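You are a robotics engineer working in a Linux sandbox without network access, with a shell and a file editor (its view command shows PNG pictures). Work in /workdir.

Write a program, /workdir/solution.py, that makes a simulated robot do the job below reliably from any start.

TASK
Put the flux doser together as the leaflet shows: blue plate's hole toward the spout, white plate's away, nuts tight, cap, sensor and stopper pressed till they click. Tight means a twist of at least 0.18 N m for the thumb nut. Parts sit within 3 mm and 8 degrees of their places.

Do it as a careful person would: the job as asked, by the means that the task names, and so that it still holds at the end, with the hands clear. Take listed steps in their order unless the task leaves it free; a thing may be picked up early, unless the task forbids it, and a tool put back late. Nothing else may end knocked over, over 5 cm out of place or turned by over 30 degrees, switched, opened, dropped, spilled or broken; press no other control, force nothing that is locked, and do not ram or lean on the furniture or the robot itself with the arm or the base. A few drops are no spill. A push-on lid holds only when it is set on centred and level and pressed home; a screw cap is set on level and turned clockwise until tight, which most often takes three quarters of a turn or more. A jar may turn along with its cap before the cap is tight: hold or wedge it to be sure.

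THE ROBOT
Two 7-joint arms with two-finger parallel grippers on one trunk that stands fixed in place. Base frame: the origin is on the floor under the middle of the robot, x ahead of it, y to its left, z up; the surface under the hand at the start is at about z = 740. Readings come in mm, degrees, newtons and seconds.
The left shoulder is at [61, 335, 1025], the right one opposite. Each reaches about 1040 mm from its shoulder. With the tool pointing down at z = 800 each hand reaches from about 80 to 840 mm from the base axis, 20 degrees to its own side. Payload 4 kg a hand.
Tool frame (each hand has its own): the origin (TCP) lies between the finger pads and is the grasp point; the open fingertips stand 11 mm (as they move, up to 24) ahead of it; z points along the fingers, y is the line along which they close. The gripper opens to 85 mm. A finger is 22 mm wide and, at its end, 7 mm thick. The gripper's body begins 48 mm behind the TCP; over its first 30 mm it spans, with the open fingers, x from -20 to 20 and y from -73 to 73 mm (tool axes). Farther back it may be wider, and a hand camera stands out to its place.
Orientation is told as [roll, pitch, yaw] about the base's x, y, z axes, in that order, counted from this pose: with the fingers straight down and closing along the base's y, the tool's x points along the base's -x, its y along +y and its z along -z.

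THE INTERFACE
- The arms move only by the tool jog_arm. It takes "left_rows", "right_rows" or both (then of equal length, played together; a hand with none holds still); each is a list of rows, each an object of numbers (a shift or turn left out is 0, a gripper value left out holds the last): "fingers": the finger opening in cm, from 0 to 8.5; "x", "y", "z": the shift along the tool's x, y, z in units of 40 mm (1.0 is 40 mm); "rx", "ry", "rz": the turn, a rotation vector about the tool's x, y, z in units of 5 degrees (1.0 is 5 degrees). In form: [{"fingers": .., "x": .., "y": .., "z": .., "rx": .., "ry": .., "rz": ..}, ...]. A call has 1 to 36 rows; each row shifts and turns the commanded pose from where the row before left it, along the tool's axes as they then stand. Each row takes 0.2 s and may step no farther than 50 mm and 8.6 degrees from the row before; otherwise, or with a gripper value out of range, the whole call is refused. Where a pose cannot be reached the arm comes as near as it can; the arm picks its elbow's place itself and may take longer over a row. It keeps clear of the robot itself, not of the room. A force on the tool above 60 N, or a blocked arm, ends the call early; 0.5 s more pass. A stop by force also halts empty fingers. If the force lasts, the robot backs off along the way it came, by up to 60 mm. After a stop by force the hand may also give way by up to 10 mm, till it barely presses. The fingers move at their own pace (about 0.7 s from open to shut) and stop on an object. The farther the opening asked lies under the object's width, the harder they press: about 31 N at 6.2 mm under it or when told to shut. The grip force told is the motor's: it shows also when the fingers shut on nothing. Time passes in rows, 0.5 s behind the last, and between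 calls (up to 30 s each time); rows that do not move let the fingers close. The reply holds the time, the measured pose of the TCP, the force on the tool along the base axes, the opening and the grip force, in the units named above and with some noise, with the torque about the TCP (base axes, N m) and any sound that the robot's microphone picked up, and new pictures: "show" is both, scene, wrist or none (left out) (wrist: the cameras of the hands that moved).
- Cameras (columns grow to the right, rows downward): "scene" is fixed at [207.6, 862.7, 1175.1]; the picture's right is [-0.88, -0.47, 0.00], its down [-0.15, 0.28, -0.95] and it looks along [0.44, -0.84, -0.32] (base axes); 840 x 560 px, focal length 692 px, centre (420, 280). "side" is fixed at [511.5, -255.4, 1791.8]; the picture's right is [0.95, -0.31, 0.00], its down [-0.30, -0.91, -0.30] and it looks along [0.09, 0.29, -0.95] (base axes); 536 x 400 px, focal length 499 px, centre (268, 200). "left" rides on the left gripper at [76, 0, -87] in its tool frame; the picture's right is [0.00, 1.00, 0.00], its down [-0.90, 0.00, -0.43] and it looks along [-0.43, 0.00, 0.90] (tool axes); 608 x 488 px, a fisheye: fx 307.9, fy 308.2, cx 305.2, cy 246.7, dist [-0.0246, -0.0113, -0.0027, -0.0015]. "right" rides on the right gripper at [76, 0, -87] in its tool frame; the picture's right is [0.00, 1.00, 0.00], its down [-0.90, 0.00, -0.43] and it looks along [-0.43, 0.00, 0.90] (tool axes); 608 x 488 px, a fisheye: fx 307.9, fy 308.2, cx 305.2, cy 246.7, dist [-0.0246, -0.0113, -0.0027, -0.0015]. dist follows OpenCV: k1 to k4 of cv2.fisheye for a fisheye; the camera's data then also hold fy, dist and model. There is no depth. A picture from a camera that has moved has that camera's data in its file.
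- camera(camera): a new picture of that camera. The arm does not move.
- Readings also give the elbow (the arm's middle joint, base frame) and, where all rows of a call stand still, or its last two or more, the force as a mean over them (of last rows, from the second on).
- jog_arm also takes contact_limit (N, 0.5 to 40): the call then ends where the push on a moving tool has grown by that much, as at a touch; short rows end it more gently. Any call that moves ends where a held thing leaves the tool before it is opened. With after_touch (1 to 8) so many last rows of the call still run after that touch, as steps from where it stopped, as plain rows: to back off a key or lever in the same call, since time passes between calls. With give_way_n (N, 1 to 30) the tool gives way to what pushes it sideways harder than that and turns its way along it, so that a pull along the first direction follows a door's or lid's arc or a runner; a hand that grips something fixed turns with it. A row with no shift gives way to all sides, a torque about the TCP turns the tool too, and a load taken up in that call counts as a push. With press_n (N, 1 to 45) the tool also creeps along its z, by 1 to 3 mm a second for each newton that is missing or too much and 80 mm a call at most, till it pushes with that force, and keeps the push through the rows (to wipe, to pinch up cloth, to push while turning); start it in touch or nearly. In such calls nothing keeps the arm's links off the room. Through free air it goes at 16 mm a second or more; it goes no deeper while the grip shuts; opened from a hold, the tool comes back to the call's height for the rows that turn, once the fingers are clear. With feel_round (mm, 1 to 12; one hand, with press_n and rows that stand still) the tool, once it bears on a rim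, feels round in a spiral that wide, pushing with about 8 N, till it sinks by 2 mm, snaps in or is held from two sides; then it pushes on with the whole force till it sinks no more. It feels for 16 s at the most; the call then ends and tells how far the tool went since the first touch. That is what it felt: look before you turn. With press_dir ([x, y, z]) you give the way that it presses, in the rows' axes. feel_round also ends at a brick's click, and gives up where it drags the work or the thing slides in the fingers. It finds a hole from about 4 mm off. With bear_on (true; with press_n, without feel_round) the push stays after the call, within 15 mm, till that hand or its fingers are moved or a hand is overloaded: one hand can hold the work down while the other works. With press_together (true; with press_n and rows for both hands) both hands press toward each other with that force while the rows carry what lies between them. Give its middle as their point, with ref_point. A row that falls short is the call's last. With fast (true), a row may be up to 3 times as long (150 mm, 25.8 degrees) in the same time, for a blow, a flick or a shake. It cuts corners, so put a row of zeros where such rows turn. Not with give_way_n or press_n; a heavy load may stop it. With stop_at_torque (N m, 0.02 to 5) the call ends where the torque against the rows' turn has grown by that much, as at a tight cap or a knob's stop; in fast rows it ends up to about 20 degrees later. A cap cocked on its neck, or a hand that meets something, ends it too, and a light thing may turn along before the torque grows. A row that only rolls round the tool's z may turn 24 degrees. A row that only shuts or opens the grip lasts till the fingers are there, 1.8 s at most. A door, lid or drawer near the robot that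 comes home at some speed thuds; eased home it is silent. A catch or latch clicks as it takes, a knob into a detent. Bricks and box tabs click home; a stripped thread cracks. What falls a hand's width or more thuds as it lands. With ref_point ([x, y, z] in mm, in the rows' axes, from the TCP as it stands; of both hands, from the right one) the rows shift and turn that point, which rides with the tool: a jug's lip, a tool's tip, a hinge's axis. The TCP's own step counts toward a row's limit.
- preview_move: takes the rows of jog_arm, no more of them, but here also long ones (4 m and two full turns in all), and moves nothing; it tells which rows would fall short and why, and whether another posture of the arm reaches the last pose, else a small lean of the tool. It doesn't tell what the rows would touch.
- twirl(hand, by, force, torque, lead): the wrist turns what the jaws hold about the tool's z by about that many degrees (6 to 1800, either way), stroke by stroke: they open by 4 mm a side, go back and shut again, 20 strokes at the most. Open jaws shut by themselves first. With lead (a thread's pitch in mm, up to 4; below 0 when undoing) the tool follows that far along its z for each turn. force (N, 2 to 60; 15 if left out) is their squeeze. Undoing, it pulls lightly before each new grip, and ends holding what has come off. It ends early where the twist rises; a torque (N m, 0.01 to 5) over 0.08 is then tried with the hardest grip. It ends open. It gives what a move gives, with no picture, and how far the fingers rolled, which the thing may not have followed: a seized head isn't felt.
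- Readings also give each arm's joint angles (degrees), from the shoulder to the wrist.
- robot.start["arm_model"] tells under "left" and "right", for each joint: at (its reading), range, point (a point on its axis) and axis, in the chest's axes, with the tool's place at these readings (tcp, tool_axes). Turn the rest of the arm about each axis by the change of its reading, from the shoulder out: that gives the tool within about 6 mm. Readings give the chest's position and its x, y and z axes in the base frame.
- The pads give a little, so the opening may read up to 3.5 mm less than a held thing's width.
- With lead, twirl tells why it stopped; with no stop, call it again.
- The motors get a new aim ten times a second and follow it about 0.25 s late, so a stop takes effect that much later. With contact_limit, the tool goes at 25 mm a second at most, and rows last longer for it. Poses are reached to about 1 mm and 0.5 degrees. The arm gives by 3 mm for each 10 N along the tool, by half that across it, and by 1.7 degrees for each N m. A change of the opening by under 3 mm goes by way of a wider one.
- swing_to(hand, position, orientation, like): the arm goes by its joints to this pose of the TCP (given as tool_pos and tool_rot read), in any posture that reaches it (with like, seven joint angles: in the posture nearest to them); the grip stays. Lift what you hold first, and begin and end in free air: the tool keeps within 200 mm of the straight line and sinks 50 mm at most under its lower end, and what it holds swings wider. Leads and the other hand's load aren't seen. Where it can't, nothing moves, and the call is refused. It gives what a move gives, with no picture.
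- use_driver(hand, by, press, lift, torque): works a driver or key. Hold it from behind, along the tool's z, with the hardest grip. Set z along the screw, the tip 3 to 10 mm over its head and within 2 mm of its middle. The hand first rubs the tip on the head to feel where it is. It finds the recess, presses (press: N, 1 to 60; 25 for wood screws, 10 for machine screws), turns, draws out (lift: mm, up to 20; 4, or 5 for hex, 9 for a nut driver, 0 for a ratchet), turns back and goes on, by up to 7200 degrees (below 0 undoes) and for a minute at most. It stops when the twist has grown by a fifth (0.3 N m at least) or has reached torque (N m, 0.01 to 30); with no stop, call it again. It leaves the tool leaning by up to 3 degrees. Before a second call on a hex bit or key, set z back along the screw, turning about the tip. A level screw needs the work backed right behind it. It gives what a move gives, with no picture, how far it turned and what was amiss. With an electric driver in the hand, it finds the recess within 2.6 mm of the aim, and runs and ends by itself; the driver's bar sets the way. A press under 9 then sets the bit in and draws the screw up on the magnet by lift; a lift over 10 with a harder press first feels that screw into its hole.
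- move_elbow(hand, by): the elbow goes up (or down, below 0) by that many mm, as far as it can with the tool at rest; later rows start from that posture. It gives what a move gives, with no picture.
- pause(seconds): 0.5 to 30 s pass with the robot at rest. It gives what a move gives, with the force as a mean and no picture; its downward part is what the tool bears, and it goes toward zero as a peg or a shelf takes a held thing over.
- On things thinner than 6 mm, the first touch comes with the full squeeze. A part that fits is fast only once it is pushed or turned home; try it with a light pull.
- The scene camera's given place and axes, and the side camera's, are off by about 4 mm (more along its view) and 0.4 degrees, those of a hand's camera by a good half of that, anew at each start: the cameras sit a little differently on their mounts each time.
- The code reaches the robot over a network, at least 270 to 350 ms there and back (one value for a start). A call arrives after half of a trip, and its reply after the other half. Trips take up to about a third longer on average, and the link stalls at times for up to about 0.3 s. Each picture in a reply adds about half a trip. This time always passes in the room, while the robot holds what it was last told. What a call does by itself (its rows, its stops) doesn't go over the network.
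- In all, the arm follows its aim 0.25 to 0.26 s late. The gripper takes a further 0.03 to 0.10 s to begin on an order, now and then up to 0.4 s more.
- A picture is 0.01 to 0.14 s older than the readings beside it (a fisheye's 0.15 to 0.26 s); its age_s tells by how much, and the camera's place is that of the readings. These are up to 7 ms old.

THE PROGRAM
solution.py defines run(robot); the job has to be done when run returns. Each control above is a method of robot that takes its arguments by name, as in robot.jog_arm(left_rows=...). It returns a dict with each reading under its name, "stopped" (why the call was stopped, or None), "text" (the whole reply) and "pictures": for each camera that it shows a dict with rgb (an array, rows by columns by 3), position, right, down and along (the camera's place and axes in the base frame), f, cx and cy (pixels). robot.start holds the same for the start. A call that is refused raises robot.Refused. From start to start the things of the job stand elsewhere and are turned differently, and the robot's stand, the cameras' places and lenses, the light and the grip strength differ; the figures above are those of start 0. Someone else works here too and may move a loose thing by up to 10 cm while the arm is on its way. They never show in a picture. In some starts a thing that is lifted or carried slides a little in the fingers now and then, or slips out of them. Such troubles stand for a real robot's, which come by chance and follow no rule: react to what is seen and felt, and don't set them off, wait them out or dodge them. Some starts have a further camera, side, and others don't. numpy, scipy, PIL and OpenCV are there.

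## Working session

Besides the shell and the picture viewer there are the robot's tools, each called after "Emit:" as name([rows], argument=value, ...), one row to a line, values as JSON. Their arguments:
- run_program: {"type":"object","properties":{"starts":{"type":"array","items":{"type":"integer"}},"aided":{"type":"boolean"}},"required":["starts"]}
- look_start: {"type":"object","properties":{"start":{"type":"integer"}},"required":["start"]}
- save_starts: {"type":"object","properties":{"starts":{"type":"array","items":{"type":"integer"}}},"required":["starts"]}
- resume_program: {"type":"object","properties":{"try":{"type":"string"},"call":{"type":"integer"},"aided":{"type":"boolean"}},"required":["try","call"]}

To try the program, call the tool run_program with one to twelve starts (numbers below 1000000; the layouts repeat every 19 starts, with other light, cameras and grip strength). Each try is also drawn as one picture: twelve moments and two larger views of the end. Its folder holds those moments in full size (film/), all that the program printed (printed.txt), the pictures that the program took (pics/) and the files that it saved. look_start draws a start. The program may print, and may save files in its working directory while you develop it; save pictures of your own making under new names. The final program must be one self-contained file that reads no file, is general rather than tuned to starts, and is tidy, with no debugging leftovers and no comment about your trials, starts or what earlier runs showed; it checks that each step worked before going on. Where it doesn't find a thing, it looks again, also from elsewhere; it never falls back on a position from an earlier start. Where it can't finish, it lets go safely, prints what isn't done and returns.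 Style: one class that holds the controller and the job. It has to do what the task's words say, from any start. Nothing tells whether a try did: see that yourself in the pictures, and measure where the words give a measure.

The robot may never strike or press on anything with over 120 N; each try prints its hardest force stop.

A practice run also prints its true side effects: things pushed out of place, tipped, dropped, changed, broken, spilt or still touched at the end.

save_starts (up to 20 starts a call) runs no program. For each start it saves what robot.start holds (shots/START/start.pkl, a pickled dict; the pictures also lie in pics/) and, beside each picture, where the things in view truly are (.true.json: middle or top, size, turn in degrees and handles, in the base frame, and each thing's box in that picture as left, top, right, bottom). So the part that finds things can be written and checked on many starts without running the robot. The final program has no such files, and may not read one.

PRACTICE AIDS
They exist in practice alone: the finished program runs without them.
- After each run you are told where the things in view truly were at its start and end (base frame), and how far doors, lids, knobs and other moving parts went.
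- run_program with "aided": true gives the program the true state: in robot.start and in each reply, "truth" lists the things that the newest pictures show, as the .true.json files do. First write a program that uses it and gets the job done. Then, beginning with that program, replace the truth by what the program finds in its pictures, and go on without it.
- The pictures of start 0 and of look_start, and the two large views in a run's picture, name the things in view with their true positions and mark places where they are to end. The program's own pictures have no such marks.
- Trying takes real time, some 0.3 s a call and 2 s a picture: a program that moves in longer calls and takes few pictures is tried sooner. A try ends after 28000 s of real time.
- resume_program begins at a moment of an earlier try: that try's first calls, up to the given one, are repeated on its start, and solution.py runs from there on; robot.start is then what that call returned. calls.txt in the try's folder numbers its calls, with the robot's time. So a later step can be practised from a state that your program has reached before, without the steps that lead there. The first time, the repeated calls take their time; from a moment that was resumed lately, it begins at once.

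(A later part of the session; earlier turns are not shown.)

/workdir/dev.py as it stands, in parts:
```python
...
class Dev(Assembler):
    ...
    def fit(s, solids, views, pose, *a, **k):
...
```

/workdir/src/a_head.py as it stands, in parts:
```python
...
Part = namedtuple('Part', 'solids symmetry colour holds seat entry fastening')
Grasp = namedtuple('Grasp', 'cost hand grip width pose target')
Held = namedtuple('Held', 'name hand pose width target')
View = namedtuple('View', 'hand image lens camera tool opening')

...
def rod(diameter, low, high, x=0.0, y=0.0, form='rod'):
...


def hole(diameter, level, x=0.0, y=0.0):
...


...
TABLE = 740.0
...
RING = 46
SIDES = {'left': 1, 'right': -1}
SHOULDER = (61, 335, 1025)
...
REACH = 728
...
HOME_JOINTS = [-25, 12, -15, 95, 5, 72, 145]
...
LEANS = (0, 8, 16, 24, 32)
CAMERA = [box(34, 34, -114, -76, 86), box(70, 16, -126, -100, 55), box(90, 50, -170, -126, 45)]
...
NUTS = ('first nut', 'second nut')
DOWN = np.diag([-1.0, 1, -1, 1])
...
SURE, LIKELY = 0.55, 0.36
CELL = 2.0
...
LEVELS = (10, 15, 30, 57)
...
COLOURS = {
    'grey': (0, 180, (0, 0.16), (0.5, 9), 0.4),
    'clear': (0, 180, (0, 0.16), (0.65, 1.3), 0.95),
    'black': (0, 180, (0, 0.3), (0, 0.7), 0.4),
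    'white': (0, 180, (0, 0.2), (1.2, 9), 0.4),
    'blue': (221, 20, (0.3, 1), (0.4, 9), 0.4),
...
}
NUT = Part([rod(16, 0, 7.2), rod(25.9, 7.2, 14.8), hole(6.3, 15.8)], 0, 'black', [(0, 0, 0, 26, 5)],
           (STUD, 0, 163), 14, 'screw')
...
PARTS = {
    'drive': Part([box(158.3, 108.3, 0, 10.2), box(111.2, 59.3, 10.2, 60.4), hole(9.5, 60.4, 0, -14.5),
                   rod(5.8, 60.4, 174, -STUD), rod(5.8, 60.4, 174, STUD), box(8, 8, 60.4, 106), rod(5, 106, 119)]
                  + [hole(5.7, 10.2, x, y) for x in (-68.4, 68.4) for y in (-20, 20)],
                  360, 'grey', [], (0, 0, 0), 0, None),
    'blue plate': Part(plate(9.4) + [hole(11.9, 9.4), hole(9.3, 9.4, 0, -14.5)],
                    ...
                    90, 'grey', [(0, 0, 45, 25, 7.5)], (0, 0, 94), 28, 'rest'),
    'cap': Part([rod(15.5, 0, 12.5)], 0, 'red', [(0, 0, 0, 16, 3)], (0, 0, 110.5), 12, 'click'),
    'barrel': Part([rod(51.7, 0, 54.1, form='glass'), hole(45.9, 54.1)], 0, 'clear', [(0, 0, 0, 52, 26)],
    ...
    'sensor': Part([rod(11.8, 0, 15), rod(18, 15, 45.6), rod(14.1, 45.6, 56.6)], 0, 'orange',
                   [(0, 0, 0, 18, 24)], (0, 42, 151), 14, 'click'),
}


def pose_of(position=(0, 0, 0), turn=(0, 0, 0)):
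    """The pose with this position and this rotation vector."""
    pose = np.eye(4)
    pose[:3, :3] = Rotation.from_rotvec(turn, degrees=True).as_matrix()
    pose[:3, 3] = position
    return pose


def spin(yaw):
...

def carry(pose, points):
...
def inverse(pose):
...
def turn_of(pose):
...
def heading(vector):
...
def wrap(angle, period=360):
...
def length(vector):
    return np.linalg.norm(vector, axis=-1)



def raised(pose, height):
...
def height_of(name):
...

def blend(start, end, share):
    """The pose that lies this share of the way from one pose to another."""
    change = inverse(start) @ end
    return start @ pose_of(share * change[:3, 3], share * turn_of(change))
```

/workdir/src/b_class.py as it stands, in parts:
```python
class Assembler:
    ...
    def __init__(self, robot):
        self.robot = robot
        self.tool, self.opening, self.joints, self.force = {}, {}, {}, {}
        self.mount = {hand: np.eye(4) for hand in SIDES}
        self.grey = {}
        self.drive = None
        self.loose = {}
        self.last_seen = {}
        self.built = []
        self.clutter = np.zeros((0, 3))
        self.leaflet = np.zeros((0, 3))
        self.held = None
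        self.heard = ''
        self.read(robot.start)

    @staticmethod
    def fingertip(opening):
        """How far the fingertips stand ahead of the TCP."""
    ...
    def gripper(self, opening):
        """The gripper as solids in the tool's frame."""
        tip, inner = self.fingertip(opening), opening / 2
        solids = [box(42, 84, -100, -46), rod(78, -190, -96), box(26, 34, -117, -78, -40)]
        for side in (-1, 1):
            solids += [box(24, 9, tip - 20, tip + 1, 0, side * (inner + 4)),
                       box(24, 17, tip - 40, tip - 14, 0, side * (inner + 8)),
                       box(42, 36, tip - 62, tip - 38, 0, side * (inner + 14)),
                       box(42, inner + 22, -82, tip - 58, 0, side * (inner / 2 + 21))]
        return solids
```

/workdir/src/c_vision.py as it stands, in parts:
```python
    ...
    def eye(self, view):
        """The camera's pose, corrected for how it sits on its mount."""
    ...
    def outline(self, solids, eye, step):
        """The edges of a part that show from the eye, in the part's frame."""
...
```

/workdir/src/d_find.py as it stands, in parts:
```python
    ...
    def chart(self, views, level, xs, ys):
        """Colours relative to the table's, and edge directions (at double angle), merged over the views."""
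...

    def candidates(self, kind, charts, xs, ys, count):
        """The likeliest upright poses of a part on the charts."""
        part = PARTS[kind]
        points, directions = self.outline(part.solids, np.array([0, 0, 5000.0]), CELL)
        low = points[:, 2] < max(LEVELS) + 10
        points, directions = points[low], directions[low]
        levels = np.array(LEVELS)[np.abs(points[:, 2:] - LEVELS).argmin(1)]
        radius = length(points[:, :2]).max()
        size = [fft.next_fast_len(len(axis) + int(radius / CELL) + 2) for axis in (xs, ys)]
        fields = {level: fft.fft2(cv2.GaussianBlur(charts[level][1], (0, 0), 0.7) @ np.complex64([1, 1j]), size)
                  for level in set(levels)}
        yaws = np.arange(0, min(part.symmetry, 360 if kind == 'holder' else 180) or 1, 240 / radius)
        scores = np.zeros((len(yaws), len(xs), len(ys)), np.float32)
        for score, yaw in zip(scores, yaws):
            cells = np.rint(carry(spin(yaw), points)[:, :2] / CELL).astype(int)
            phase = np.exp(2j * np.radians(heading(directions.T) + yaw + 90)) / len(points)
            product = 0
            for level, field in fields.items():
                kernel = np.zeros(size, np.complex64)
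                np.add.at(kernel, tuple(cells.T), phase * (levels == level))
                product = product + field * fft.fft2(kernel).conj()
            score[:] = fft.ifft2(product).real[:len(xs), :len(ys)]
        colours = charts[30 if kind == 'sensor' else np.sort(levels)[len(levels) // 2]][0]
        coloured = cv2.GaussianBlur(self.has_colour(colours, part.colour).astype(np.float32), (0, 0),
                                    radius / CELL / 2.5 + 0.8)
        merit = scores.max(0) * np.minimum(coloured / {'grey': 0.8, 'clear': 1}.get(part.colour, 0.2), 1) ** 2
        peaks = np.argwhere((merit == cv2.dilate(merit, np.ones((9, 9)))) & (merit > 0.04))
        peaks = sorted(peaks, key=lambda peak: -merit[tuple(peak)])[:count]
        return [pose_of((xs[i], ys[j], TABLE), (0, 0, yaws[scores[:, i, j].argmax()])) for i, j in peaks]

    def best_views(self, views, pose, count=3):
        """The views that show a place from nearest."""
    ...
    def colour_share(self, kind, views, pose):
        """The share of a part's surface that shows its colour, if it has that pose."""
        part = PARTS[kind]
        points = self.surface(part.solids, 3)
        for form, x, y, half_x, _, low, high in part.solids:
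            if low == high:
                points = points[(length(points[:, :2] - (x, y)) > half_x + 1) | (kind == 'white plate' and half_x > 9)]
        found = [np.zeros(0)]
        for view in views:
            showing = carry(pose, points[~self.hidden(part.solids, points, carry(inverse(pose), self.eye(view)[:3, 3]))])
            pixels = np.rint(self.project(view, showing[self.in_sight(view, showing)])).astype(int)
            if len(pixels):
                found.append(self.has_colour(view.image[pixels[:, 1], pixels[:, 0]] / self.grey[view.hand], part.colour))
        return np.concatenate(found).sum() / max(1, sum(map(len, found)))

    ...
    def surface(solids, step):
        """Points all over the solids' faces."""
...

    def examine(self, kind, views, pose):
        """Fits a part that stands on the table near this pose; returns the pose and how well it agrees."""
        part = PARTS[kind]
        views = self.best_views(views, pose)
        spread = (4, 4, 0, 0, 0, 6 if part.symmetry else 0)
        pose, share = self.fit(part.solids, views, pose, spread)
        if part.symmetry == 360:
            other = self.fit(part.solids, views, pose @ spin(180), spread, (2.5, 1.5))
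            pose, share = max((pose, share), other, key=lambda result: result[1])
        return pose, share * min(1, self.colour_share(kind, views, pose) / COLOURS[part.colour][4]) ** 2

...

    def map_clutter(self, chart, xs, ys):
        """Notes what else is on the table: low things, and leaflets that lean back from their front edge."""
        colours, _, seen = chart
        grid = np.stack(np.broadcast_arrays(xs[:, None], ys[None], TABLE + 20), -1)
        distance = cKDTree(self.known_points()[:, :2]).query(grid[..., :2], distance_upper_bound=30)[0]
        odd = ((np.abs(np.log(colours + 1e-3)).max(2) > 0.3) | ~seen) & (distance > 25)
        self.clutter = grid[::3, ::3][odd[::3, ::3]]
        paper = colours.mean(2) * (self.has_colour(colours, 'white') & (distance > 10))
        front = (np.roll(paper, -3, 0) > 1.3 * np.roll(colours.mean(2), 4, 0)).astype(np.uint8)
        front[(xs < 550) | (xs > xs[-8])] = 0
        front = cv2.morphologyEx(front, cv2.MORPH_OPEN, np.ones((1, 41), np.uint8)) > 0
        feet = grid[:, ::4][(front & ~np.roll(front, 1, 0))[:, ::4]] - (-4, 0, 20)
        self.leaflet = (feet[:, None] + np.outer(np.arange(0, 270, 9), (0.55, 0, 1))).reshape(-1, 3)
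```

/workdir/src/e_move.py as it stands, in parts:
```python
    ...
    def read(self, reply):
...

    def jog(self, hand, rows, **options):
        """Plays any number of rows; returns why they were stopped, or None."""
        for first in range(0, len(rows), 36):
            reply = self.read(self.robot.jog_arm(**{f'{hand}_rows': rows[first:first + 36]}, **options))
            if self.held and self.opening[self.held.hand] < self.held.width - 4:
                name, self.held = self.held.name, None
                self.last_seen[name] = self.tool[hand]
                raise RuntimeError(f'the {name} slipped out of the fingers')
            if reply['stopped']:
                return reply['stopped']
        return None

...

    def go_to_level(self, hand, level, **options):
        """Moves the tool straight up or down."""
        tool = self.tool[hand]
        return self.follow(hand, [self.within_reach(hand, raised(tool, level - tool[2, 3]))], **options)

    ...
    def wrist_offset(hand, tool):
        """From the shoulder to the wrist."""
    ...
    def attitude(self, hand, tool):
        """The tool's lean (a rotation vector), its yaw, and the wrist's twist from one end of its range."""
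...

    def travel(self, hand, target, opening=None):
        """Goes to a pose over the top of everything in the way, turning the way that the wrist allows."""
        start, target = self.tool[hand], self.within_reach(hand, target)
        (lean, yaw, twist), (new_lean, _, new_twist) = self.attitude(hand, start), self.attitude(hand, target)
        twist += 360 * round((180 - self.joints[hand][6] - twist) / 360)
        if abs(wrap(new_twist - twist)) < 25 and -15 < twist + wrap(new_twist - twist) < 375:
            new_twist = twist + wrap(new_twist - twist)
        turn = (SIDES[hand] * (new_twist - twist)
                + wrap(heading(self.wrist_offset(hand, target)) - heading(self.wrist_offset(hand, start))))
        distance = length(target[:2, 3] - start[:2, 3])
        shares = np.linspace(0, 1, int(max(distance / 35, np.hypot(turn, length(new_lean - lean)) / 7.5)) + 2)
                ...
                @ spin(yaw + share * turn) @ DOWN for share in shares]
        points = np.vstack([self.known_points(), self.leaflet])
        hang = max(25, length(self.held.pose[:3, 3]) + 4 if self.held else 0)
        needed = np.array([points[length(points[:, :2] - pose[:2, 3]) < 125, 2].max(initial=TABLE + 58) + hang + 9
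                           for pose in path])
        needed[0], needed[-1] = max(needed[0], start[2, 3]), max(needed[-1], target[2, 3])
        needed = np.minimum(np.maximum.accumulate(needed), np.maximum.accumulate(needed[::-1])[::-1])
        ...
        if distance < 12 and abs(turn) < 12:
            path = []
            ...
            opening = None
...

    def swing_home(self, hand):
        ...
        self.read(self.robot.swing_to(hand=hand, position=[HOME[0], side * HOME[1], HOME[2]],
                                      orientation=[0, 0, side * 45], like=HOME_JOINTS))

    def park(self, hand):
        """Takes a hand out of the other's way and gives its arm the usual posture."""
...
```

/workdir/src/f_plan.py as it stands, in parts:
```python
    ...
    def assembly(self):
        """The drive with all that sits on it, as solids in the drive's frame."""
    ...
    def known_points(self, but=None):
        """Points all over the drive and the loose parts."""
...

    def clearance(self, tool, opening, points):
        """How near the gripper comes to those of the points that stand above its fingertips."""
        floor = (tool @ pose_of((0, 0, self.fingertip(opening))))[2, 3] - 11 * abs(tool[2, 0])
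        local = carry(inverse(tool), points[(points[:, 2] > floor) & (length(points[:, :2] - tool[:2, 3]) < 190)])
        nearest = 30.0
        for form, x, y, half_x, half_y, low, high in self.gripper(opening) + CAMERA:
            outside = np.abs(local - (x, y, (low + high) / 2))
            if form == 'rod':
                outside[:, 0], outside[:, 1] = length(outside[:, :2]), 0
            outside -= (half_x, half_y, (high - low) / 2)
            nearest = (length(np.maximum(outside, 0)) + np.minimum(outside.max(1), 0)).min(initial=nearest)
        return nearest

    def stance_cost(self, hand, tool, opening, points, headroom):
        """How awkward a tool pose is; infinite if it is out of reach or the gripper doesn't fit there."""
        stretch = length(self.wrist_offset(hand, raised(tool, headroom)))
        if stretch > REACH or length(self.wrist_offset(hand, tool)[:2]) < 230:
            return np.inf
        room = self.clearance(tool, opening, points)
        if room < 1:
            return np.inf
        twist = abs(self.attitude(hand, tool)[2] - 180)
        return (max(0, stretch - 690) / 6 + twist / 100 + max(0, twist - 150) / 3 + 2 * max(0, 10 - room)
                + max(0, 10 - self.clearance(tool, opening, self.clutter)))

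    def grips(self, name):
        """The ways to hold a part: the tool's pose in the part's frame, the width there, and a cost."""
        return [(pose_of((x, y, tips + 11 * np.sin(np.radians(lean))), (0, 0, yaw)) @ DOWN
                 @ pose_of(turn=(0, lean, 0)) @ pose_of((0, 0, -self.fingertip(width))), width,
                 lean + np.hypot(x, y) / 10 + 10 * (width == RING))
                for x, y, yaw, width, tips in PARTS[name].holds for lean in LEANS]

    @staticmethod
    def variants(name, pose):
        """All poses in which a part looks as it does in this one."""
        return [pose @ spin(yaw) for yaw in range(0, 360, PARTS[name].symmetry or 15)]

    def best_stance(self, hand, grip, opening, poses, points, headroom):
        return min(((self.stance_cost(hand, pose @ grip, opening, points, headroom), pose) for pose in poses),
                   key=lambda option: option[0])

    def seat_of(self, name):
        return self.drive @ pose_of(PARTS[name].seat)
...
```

View /workdir/pics/a.png

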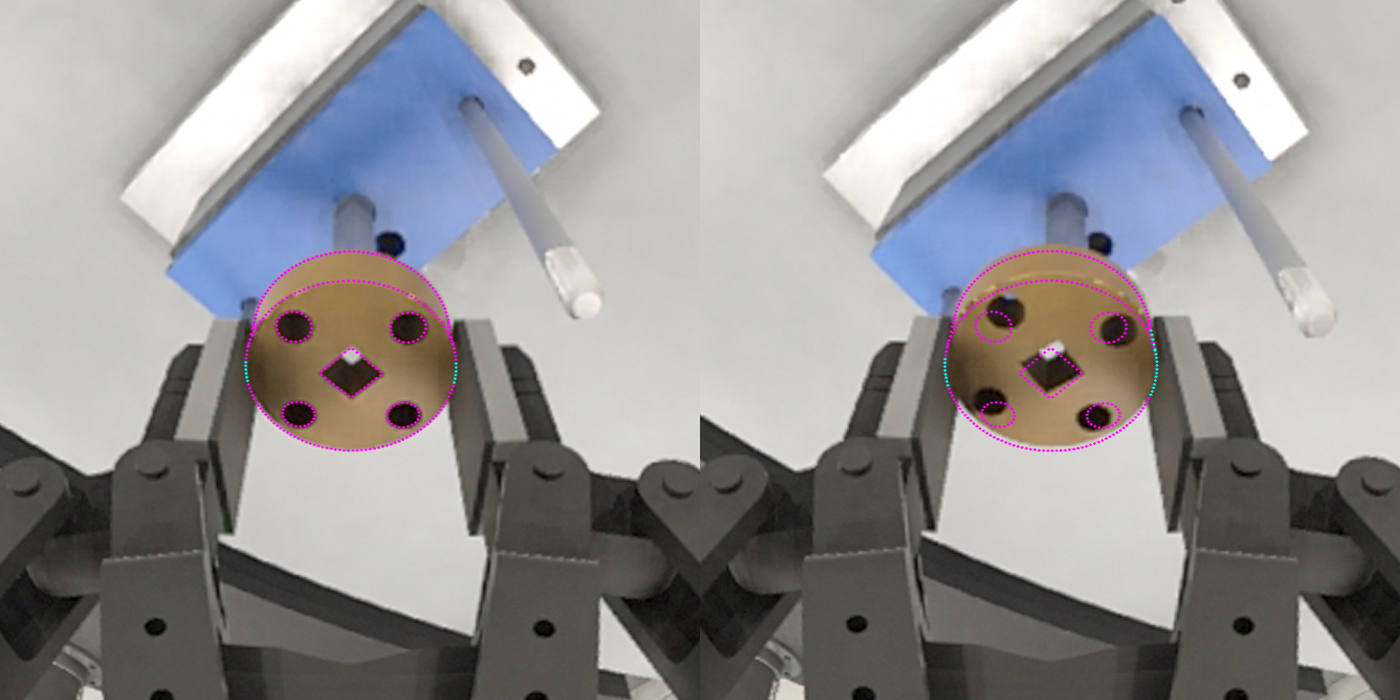

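```bash
cd /workdir; cp -r src src_013; python3 - <<'E'
def sub(f,a,b):
    s=open(f).read(); assert a in s,(f,a); open(f,'w').write(s.replace(a,b))
H='src/a_head.py'
sub(H,"""Grasp = namedtuple('Grasp', 'cost hand grip width pose target')
Held = namedtuple('Held', 'name hand pose width target')
""","""# A dropped part may come to rest at some tilts. It is then gripped by its waist, which has a width
# between two heights; the fingers have to stay above the floor's height.
Tumble = namedtuple('Tumble', 'tilts width low high floor')
# A grip is the tool's pose in the part's frame. The part is taken from a pose either to a seat (in
# the drive's frame) or to a place on the table.
Grasp = namedtuple('Grasp', 'cost hand grip width pose seat place')
Held = namedtuple('Held', 'name hand pose width seat place')
""")
sub(H,"hole(6.3, 15.8)], 0","hole(6.3, 15.8), hole(6.3, 0)], 0")
sub(H,"[rod(15.5, 0, 12.5)]","[rod(15.6, 0, 12.6), rod(11.7, 12.6, 15), hole(5.5, 0)]")
sub(H,"""                   [(0, 0, 0, 18, 24)], (0, 42, 151), 14, 'click'),
}
""","""                   [(0, 0, 0, 18, 24)], (0, 42, 151), 14, 'click'),
}
TUMBLES = {
    'wheel': Tumble((90,), 40, 0, 12, -99),
    'stirrer': Tumble((90, 180), 28, 0, 12, -99),
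    'cap': Tumble((90, 180), 16, 0, 12.5, -99),
    'barrel': Tumble((90,), 52, 10, 45, -99),
    **dict.fromkeys(NUTS, Tumble((90, 180), 26, 7, 15, -99)),
    'stopper': Tumble((107, 67), 16, 13, 28, 13.5),
    'sensor': Tumble((90,), 18, 22, 45, 19),
}
""")
sub(H,"""    return np.linalg.norm(vector, axis=-1)


""","""    return np.linalg.norm(vector, axis=-1)

""")
sub(H,"""def blend(""","""def tilt_of(pose):
    return np.degrees(np.arccos(np.clip(pose[2, 2], -1, 1)))


def around(radius, count=6):
    \"\"\"Level shifts of this length to all sides.\"\"\"
    return [pose_of(carry(spin(360 * i / count), (radius, 0, 0))) for i in range(count)]


def best_of(results):
    \"\"\"Of several (pose, score), the one with the highest score.\"\"\"
    return max(results, key=lambda result: result[1], default=(None, 0))


def blend(""")
B='src/b_class.py'
sub(B,"""        self.mount =""","""        self.goal, self.doubt = {}, {}
        self.mount =""")
sub(B,"        self.last_seen = {}\n","        self.trail = []\n        self.decoys = []\n")
sub(B,"        self.read(robot.start)\n","        self.read(robot.start)\n        for hand in SIDES:\n            self.reset_goal(hand)\n")
sub(B,"rod(78, -190, -96)","rod(78, -190, -96), rod(90, -340, -190)")

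M='src/e_move.py'
s=open(M).read()
a=s.index("    def jog("); b=s.index("    def go_to_level")
s=s[:a]+'''    def reset_goal(self, hand):
        """Takes the tool's measured pose for its commanded one, which the robot doesn't tell."""
        self.goal[hand], self.doubt[hand] = self.tool[hand], 1

    def update_goal(self, hand, rows):
        """Carries the commanded pose along the rows; a tool in free air shows where it is, but for backlash."""
        for row in rows:
            values = np.array([row.get(key, 0) for key in ROW_KEYS])
            self.goal[hand] = self.goal[hand] @ pose_of(40 * values[:3], 5 * values[3:])
        if length(self.force[hand]) < 2.5:
            self.goal[hand] = blend(self.goal[hand], self.tool[hand], self.doubt[hand])
            self.doubt[hand] = max(0.3, self.doubt[hand] / 2)

    def jog(self, hand, rows, **options):
        """Plays any number of rows; returns why they were stopped, or None."""
        for first in range(0, len(rows), 36):
            batch = [{key: float(value) for key, value in row.items()} for row in rows[first:first + 36]]
            stopped = self.read(self.robot.jog_arm(**{f'{hand}_rows': batch}, **options))['stopped']
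            if stopped or 'press_n' in options:
                self.reset_goal(hand)
            else:
                self.update_goal(hand, batch)
            self.check_hold()
            if stopped:
                return stopped
        return None

    def check_hold(self):
        if self.held and self.opening[self.held.hand] < self.held.width - 4:
            lost, self.held = self.held, None
            self.trail.append(self.tool[lost.hand])
            raise RuntimeError(f'the {lost.name} slipped out of the fingers')

    def follow(self, hand, poses, step=45, opening=None, **options):
        """Sets the fingers if told to, then leads the tool through these poses, easing it in and out."""
        stations = [self.goal[hand]]
        for pose in poses:
            here = stations[-1]
            count = int(max(length(pose[:3, 3] - here[:3, 3]) / step, length(turn_of(inverse(here) @ pose)) / 8)) + 1
            stations += [blend(here, pose, (i + 1) / count) for i in range(count)]
        if not options:
            stations.insert(1, blend(*stations[:2], 0.3))
            stations.insert(-1, blend(*stations[-2:], 0.75))
        rows = [] if opening is None else [{'fingers': min(opening, 85) / 10}]
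        for before, after in zip(stations, stations[1:]):
            change = inverse(before) @ after
            rows.append(dict(zip(ROW_KEYS, [*change[:3, 3] / 40, *turn_of(change) / 5])))
        return self.jog(hand, rows, **options)

'''+s[b:]
s=s.replace("""        needed = np.array([points[length(points[:, :2] - pose[:2, 3]) < 125, 2].max(initial=TABLE + 58) + hang + 9
                           for pose in path])
""","""        needed = np.array([self.flying_level(pose, hang, points) for pose in path])
""")
s=s.replace('''    def travel(self''','''    @staticmethod
    def flying_level(tool, hang, points):
        """The height at which a tool in this place and attitude clears the points, and so does its wrist."""
        def top(centre, radius):
            return points[length(points[:, :2] - centre[:2]) < radius, 2].max(initial=TABLE + 58)

        wrist = [top(tool[:3, 3] - back * tool[:3, 2], 75) + back * tool[2, 2] + 55 for back in (180, 280)]
        return max(top(tool[:3, 3], 125) + hang + 9, *wrist)

    def travel(self''')
s=s.replace("""                                      orientation=[0, 0, side * 45], like=HOME_JOINTS))
""","""                                      orientation=[0, 0, side * 45], like=HOME_JOINTS))
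        self.reset_goal(hand)
""")
open(M,'w').write(s)
sub(H,"LEANS = ","ROW_KEYS = ('x', 'y', 'z', 'rx', 'ry', 'rz')\nLEANS = ")

F='src/d_find.py'
s=open(F).read()
a=s.index("    def candidates("); b=s.index("        low = points[:, 2]")
s=s[:a]+'''    def solids_of(self, name):
        return self.assembly() if name == 'drive' else PARTS[name].solids

    def rest_of(self, name, tilt):
        """A part's pose when it rests on the table at this tilt, with its middle over the origin."""
        if not tilt:
            return pose_of((0, 0, TABLE))
        part = PARTS[name]
        turned = pose_of(turn=(0, tilt, 0)) @ spin(-part.holds[0][2]) @ pose_of((0, 0, -height_of(name) / 2))
        points = np.vstack([self.surface(part.solids, 1), (0, 0, height_of(name))])
        return raised(turned, TABLE - carry(turned, points)[:, 2].min())

    def candidates(self, kind, tilt, charts, xs, ys, count):
        """The likeliest poses on the charts of a part that rests at this tilt."""
        part, rest = PARTS[kind], self.rest_of(kind, tilt)
        points, directions = self.outline(self.solids_of(kind), carry(inverse(rest), (0, 0, 5000)), CELL)
        points, directions = carry(raised(rest, -TABLE), points), directions @ rest[:3, :3].T
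'''+s[b:]
s=s.replace("""        yaws = np.arange(0, min(part.symmetry, 360 if kind == 'holder' else 180) or 1, 240 / radius)
""","""        period = 360 if tilt % 180 or kind == 'holder' else min(part.symmetry, 180)
        yaws = np.arange(0, period or 1, 240 / radius)
""")
s=s.replace("charts[30 if kind == 'sensor' else","charts[30 if kind == 'sensor' and not tilt else")
s=s.replace("return [pose_of((xs[i], ys[j], TABLE), (0, 0, yaws[scores[:, i, j].argmax()])) for i, j in peaks]",
"return [pose_of((xs[i], ys[j], 0), (0, 0, yaws[scores[:, i, j].argmax()])) @ rest for i, j in peaks]")
s=s.replace("""        points = self.surface(part.solids, 3)
        for form""","""        points = self.surface(part.solids, 3)
        if kind == 'sensor':
            points = points[(points[:, 2] > 20) & (points[:, 2] < 43)]
        for form""")
a=s.index("    def examine("); b=s.index("    def map_clutter")
s=s[:a]+'''    def examine(self, kind, views, pose, scatter=0):
        """Fits a part that rests on the table near this pose; returns the pose and how well it agrees.

        If it agrees poorly, the fit is also tried from guesses that lie off by the scatter.
        """
        part, solids = PARTS[kind], self.solids_of(kind)
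        views, lying = self.best_views(views, pose), abs(pose[2, 2]) < 0.9
        spread = (4, 4, 0, 0, 0, 10 if lying else 6 if part.symmetry else 0)
        best = self.fit(solids, views, pose, spread, axes=np.eye(4))
        if scatter and best[1] < 0.72:
            best = best_of([best] + [self.fit(solids, views, shift @ pose, spread, axes=np.eye(4))
                                     for shift in around(scatter)])
        if part.symmetry == 360:
            best = best_of([best, self.fit(solids, views, best[0] @ spin(180), spread, (2.5, 1.5))])
        if lying:
            middle = pose_of(carry(best[0], (0, 0, height_of(kind) / 2)))
            best = best_of([best, self.fit(solids, views, middle @ spin(180) @ inverse(middle) @ best[0], spread,
                                           axes=np.eye(4))])
        pose, share = best
        return pose, share * min(1, self.colour_share(kind, views, pose) / COLOURS[part.colour][4]) ** 2

    def detect(self, name, tilt, views, charts, xs, ys):
        """The best pose in a region for a part that rests at this tilt, and its score."""
        found = []
        for pose in self.candidates(name, tilt, charts, xs, ys, 12):
            if len(found) < 6 and not self.taken(pose, name):
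                found.append(self.examine(name, views, pose))
                if found[-1][1] > SURE:
                    break
        return best_of(found)

    def locate(self, names, views, xs, ys, tumbled=False):
        """Looks for these parts within a region of the table and notes where they are."""
        charts = {level: self.chart(views, level, xs, ys) for level in LEVELS}
        for name in names:
            self.loose.pop(name, None)
        for name in sorted(names, key=lambda name: name == 'barrel'):
            pose, score = self.detect(name, 0, views, charts, xs, ys)
            for tilt in TUMBLES[name].tilts if tumbled and name in TUMBLES else ():
                other, other_score = self.detect(name, tilt, views, charts, xs, ys)
                pose, score = best_of([(pose, score), (other, other_score - 0.03)])
            if score > LIKELY:
                self.loose[name] = pose
        return charts

    def taken(self, pose, name):
        """Whether another known thing is at this place, or it has twice proved not to hold the part."""
        on_drive = (self.drive is not None and name != 'drive'
                    and (np.abs((inverse(self.drive) @ pose)[:2, 3]) < (80, 55)).all())
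        return (on_drive or any(length(pose[:2, 3] - other[:2, 3]) < 14 for other in self.loose.values())
                or sum(length(pose[:2, 3] - other[:2, 3]) < 8 for other in self.decoys) > 1)

'''+s[b:]
open(F,'w').write(s)

P='src/f_plan.py'
s=open(P).read()
a=s.index("    def clearance(")
s=s[:a]+'''    def clearance(self, tool, opening, points):
        """How near the gripper comes to those of the points that stand above its fingertips."""
        floor = (tool @ pose_of((0, 0, self.fingertip(opening))))[2, 3] - 11 * abs(tool[2, 0])
        floor = TABLE if abs(tool[2, 0]) > 0.55 else floor
        near = length(points[:, :2] - (tool[:2, 3] - 150 * tool[:2, 2])) < 190 + 60 * abs(tool[2, 0])
        local = carry(inverse(tool), points[(points[:, 2] > floor) & near])
        nearest = 30.0
        for form, x, y, half_x, half_y, low, high in self.gripper(opening) + CAMERA:
            outside = np.abs(local - (x, y, (low + high) / 2))
            if form == 'rod':
                outside[:, 0], outside[:, 1] = length(outside[:, :2]), 0
            outside -= (half_x, half_y, (high - low) / 2)
            nearest = (length(np.maximum(outside, 0)) + np.minimum(outside.max(1), 0)).min(initial=nearest)
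        return nearest

    def body_height(self, tool):
        """How high the gripper's body and its camera stay over the table."""
        corners = [(x + side * half_x, 0, high) for _, x, _, half_x, _, _, high in self.gripper(85) + CAMERA
                   for side in (-1, 1) if high < -20]
        return carry(tool, corners)[:, 2].min() - TABLE

    def stance_cost(self, hand, tool, opening, points, headroom):
        """How awkward a tool pose is; infinite if it is out of reach or the gripper doesn't fit there."""
        offset = self.wrist_offset(hand, tool)
        stretch, steep = length(offset + (0, 0, headroom)), abs(tool[2, 0]) > 0.55
        backward = -tool[:2, 2] @ offset[:2] / length(offset[:2])
        if stretch > REACH or length(offset[:2]) < (330 if steep else 230) or backward > 0.6:
            return np.inf
        room = min(self.clearance(tool, opening, points), self.body_height(tool) - 3)
        if room < 1:
            return np.inf
        twist = abs(self.attitude(hand, tool)[2] - 180)
        return (max(0, stretch - 690) / 6 + twist / 100 + max(0, twist - (115 if steep else 150)) / 3
                + 20 * max(0, backward) + 2 * max(0, 10 - room)
                + max(0, 10 - self.clearance(tool, opening, self.clutter)))

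    def grips(self, name):
        """The ways to hold an upright part: the grip, the part's width there, and a cost."""
        found = []
        for x, y, yaw, width, tips in PARTS[name].holds:
            aside = 8 * (width == RING)
            for lean in LEANS:
                edge = pose_of((x, y, tips + (11 - aside) * np.sin(np.radians(lean))), (0, 0, yaw)) @ DOWN
                grip = edge @ pose_of(turn=(0, lean, 0)) @ pose_of((aside, 0, -self.fingertip(width)))
                found.append((grip, width, lean + np.hypot(x, y) / 10 + aside))
        return found

    def turning_grips(self, name, tilt, new_tilt):
        """Like grips, for a tumbled part that is to rest at a new tilt: the tool leans one way, then the other."""
        _, width, low, high, floor = TUMBLES[name]
        rests = self.rest_of(name, tilt), self.rest_of(name, new_tilt)
        tips = np.mgrid[-12:13, 0:1, -8:17].reshape(3, -1).T
        corners = tips[:, None] + [(-11, 0, 0), (11, 0, 0)]
        found = []
        for yaw, lean in np.mgrid[0:360:180, -180:180:5].reshape(2, -1).T:
            frame = (pose_of((0, 0, (low + high) / 2), (0, 0, PARTS[name].holds[0][2] + yaw))
                     @ DOWN @ pose_of(turn=(0, lean, 0)))
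            leans = np.array([heading([-tool[2, 2], tool[2, 0]]) for tool in (rest @ frame for rest in rests)])
            if leans.min() < -45 or leans.max() > 68:
                continue
            waist = carry(inverse(frame), np.outer(np.arange(low, high), (0, 0, 1))) - tips[:, None]
            covered = ((np.abs(waist[..., 0]) < 10) & (waist[..., 2] < -0.5) & (waist[..., 2] > -28)).sum(1)
            taking, leaving = (carry(rest @ frame, corners)[..., 2].min(1) - TABLE - 2 for rest in rests)
            costs = 2 * np.maximum(0, 16 - covered) + 2 * np.maximum(0, -leaving) + np.abs(tips[:, 0]) / 5
            costs[(covered < 4) | (taking < 0) | (leaving < -6) | (carry(frame, corners)[..., 2].min(1) < floor)] = np.inf
            if costs.min() < np.inf:
                grip = frame @ pose_of(tips[costs.argmin()] - (0, 0, self.fingertip(width)))
                found.append((grip, width, costs.min() + (leans - 8) @ (leans - 8) / 200))
        return found

    @staticmethod
    def variants(name, pose):
        """All poses in which a part looks as it does in this one, and is gripped alike."""
        period = 360 if abs(pose[2, 2]) < 0.9 else PARTS[name].symmetry or 15
        return [pose @ spin(yaw) for yaw in range(0, 360, period)]

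    def best_stance(self, hand, grip, opening, poses, points, headroom):
        return min(((self.stance_cost(hand, pose @ grip, opening, points, headroom), pose) for pose in poses),
                   key=lambda option: option[0])

    def seat_of(self, name):
        return self.drive @ pose_of(PARTS[name].seat)

    def nearer_hand(self, place):
        return min(SIDES, key=lambda hand: length(self.wrist_offset(hand, pose_of(place[:3, 3]) @ DOWN)))

    def obstacles(self, but=None):
        return np.vstack([self.known_points(but), self.leaflet])

    def plan(self, name, pose):
        """The best grasp with which one hand can take a part from this pose to its seat, or None."""
        part, points = PARTS[name], self.obstacles(name)
        best = Grasp(np.inf, *[None] * 6)
        for grip, width, cost in sorted(self.grips(name), key=lambda option: option[2]) if tilt_of(pose) < 5 else ():
            upright = -grip[2, 2] > np.cos(np.radians(1 if part.fastening == 'screw' else 10))
            for hand in SIDES if upright and cost < best.cost and width != RING else ():
                picking, start = self.best_stance(hand, grip, width + 18, self.variants(name, pose), points, 15)
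                if cost + picking < best.cost:
                    placing, seat = self.best_stance(hand, grip, width + 10, self.variants(name, self.seat_of(name)),
                                                     points, part.entry + 10)
                    if cost + picking + placing < best.cost:
                        best = Grasp(cost + picking + placing, hand, grip, width, start, inverse(self.drive) @ seat, None)
        return best if best.hand else None

    def pick_options(self, name, pose, grips):
        """The grasps that are possible with these grips, the best first."""
        points, options = self.obstacles(name), []
        for grip, width, cost in grips:
            for hand in SIDES:
                picking, start = self.best_stance(hand, grip, width + 18, self.variants(name, pose), points, 15)
                if picking < np.inf:
                    options.append(Grasp(cost + picking, hand, grip, width, start, None, None))
        return sorted(options, key=lambda option: option.cost)

    def free_place(self, name, grasp, tilt=0):
        """A pose on a bare spot of the table where a part in this grasp can be put, to be taken on from there."""
        points, rest = self.obstacles(name), self.rest_of(name, tilt)
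        spots = np.mgrid[380:740:15, -300:301:15].reshape(2, -1).T
        radius = length(carry(rest, self.surface(PARTS[name].solids, 10))[:, :2]).max()
        room = cKDTree(np.vstack([points, self.clutter])[:, :2]).query(spots)[0] - radius
        stretches = [length(spots - np.multiply(SHOULDER[:2], (1, SIDES[hand])))
                     for hand in (grasp.hand, self.nearer_hand(self.seat_of(name)))]
        usable = (room > 15) & (np.max(stretches, 0) < 690)
        cost = length(spots - grasp.pose[:2, 3]) + 8 * np.maximum(0, (75 if tilt else 55) - room)
        onward = self.turning_grips(name, tilt, 0) if tilt else None
        for spot in spots[usable][np.argsort(cost[usable])][:90:3]:
            poses = [pose_of((*spot, 0), (0, 0, yaw)) @ rest for yaw in range(0, 360, 15)]
            costs = np.array([self.stance_cost(grasp.hand, pose @ grasp.grip, grasp.width + 18, points, 60)
                              + abs(wrap(heading(pose[:, 1]) - heading(grasp.pose[:, 1]))) / 30 for pose in poses])
            if tilt:
                costs += [min([option.cost for option in self.pick_options(name, pose, onward)], default=np.inf)
                          if cost < 25 else np.inf for pose, cost in zip(poses, costs)]
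            best = poses[costs.argmin()]
            if costs.min() < 90 if tilt else costs.min() < 25 and self.plan(name, best):
                return best
        return None

    def plan_relay(self, name, pose):
        """A grasp that takes a part to a better spot or brings it nearer to upright, or None."""
        tilt = round(tilt_of(pose))
        for new_tilt in (0,) if tilt < 5 else (0, tilt) if tilt < 135 else (90, 180):
            grips = self.grips(name) if tilt < 5 else self.turning_grips(name, tilt, new_tilt)
            for grasp in self.pick_options(name, pose, grips)[:4]:
                place = self.free_place(name, grasp, new_tilt)
                if place is not None:
                    return grasp._replace(place=place)
        return None
'''
open(P,'w').write(s)
sub(M,"np.vstack([self.known_points(), self.leaflet])","self.obstacles()")
E
```

```text
(no output)
```

```bash
cd /workdir
wc -l src/*; grep -n "def " src/f_plan.py src/e_move.py src/d_find.py | cut -d: -f1,3 | tr -s ' ' | cut -c1-70 | tr '\n' ';'
```

```text
  189 src/a_head.py
   39 src/b_class.py
  167 src/c_vision.py
  203 src/d_find.py
  146 src/e_move.py
  162 src/f_plan.py
  272 src/g_job.py
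 1178 total
src/f_plan.py: def assembly(self);src/f_plan.py: def known_points(self, but=None);src/f_plan.py: def clearance(self, tool, opening, points);src/f_plan.py: def body_height(self, tool);src/f_plan.py: def stance_cost(self, hand, tool, opening, points, head;src/f_plan.py: def grips(self, name);src/f_plan.py: def turning_grips(self, name, tilt, new_tilt);src/f_plan.py: def variants(name, pose);src/f_plan.py: def best_stance(self, hand, grip, opening, poses, point;src/f_plan.py: def seat_of(self, name);src/f_plan.py: def nearer_hand(self, place);src/f_plan.py: def obstacles(self, but=None);src/f_plan.py: def plan(self, name, pose);src/f_plan.py: def pick_options(self, name, pose, grips);src/f_plan.py: def free_place(self, name, grasp, tilt=0);src/f_plan.py: def plan_relay(self, name, pose);src/e_move.py: def read(self, reply);src/e_move.py: def look(self, hand);src/e_move.py: def reset_goal(self, hand);src/e_move.py: def update_goal(self, hand, rows);src/e_move.py: def jog(self, hand, rows, **options);src/e_move.py: def check_hold(self);src/e_move.py: def follow(self, hand, poses, step=45, opening=None, **;src/e_move.py: def go_to_level(self, hand, level, **options);src/e_move.py: def wrist_offset(hand, tool);src/e_move.py: def within_reach(self, hand, tool);src/e_move.py: def attitude(self, hand, tool);src/e_move.py: def flying_level(tool, hang, points);src/e_move.py: def top(centre, radius);src/e_move.py: def travel(self, hand, target, opening=None);src/e_move.py: def swing_home(self, hand);src/e_move.py: def park(self, hand);src/e_move.py: def use(self, hand);src/d_find.py: def plan_view(self, view, level, xs, ys);src/d_find.py: def table_colour(self, view);src/d_find.py: def chart(self, views, level, xs, ys);src/d_find.py: def has_colour(colours, name);src/d_find.py: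 def solids_of(self, name);src/d_find.py: def rest_of(self, name, tilt);src/d_find.py: def candidates(self, kind, tilt, charts, xs, ys, count);src/d_find.py: def best_views(self, views, pose, count=3);src/d_find.py: def colour_share(self, kind, views, pose);src/d_find.py: def surface(solids, step);src/d_find.py: def examine(self, kind, views, pose, scatter=0);src/d_find.py: def detect(self, name, tilt, views, charts, xs, ys);src/d_find.py: def locate(self, names, views, xs, ys, tumbled=False);src/d_find.py: def taken(self, pose, name);src/d_find.py: def map_clutter(self, chart, xs, ys);
```

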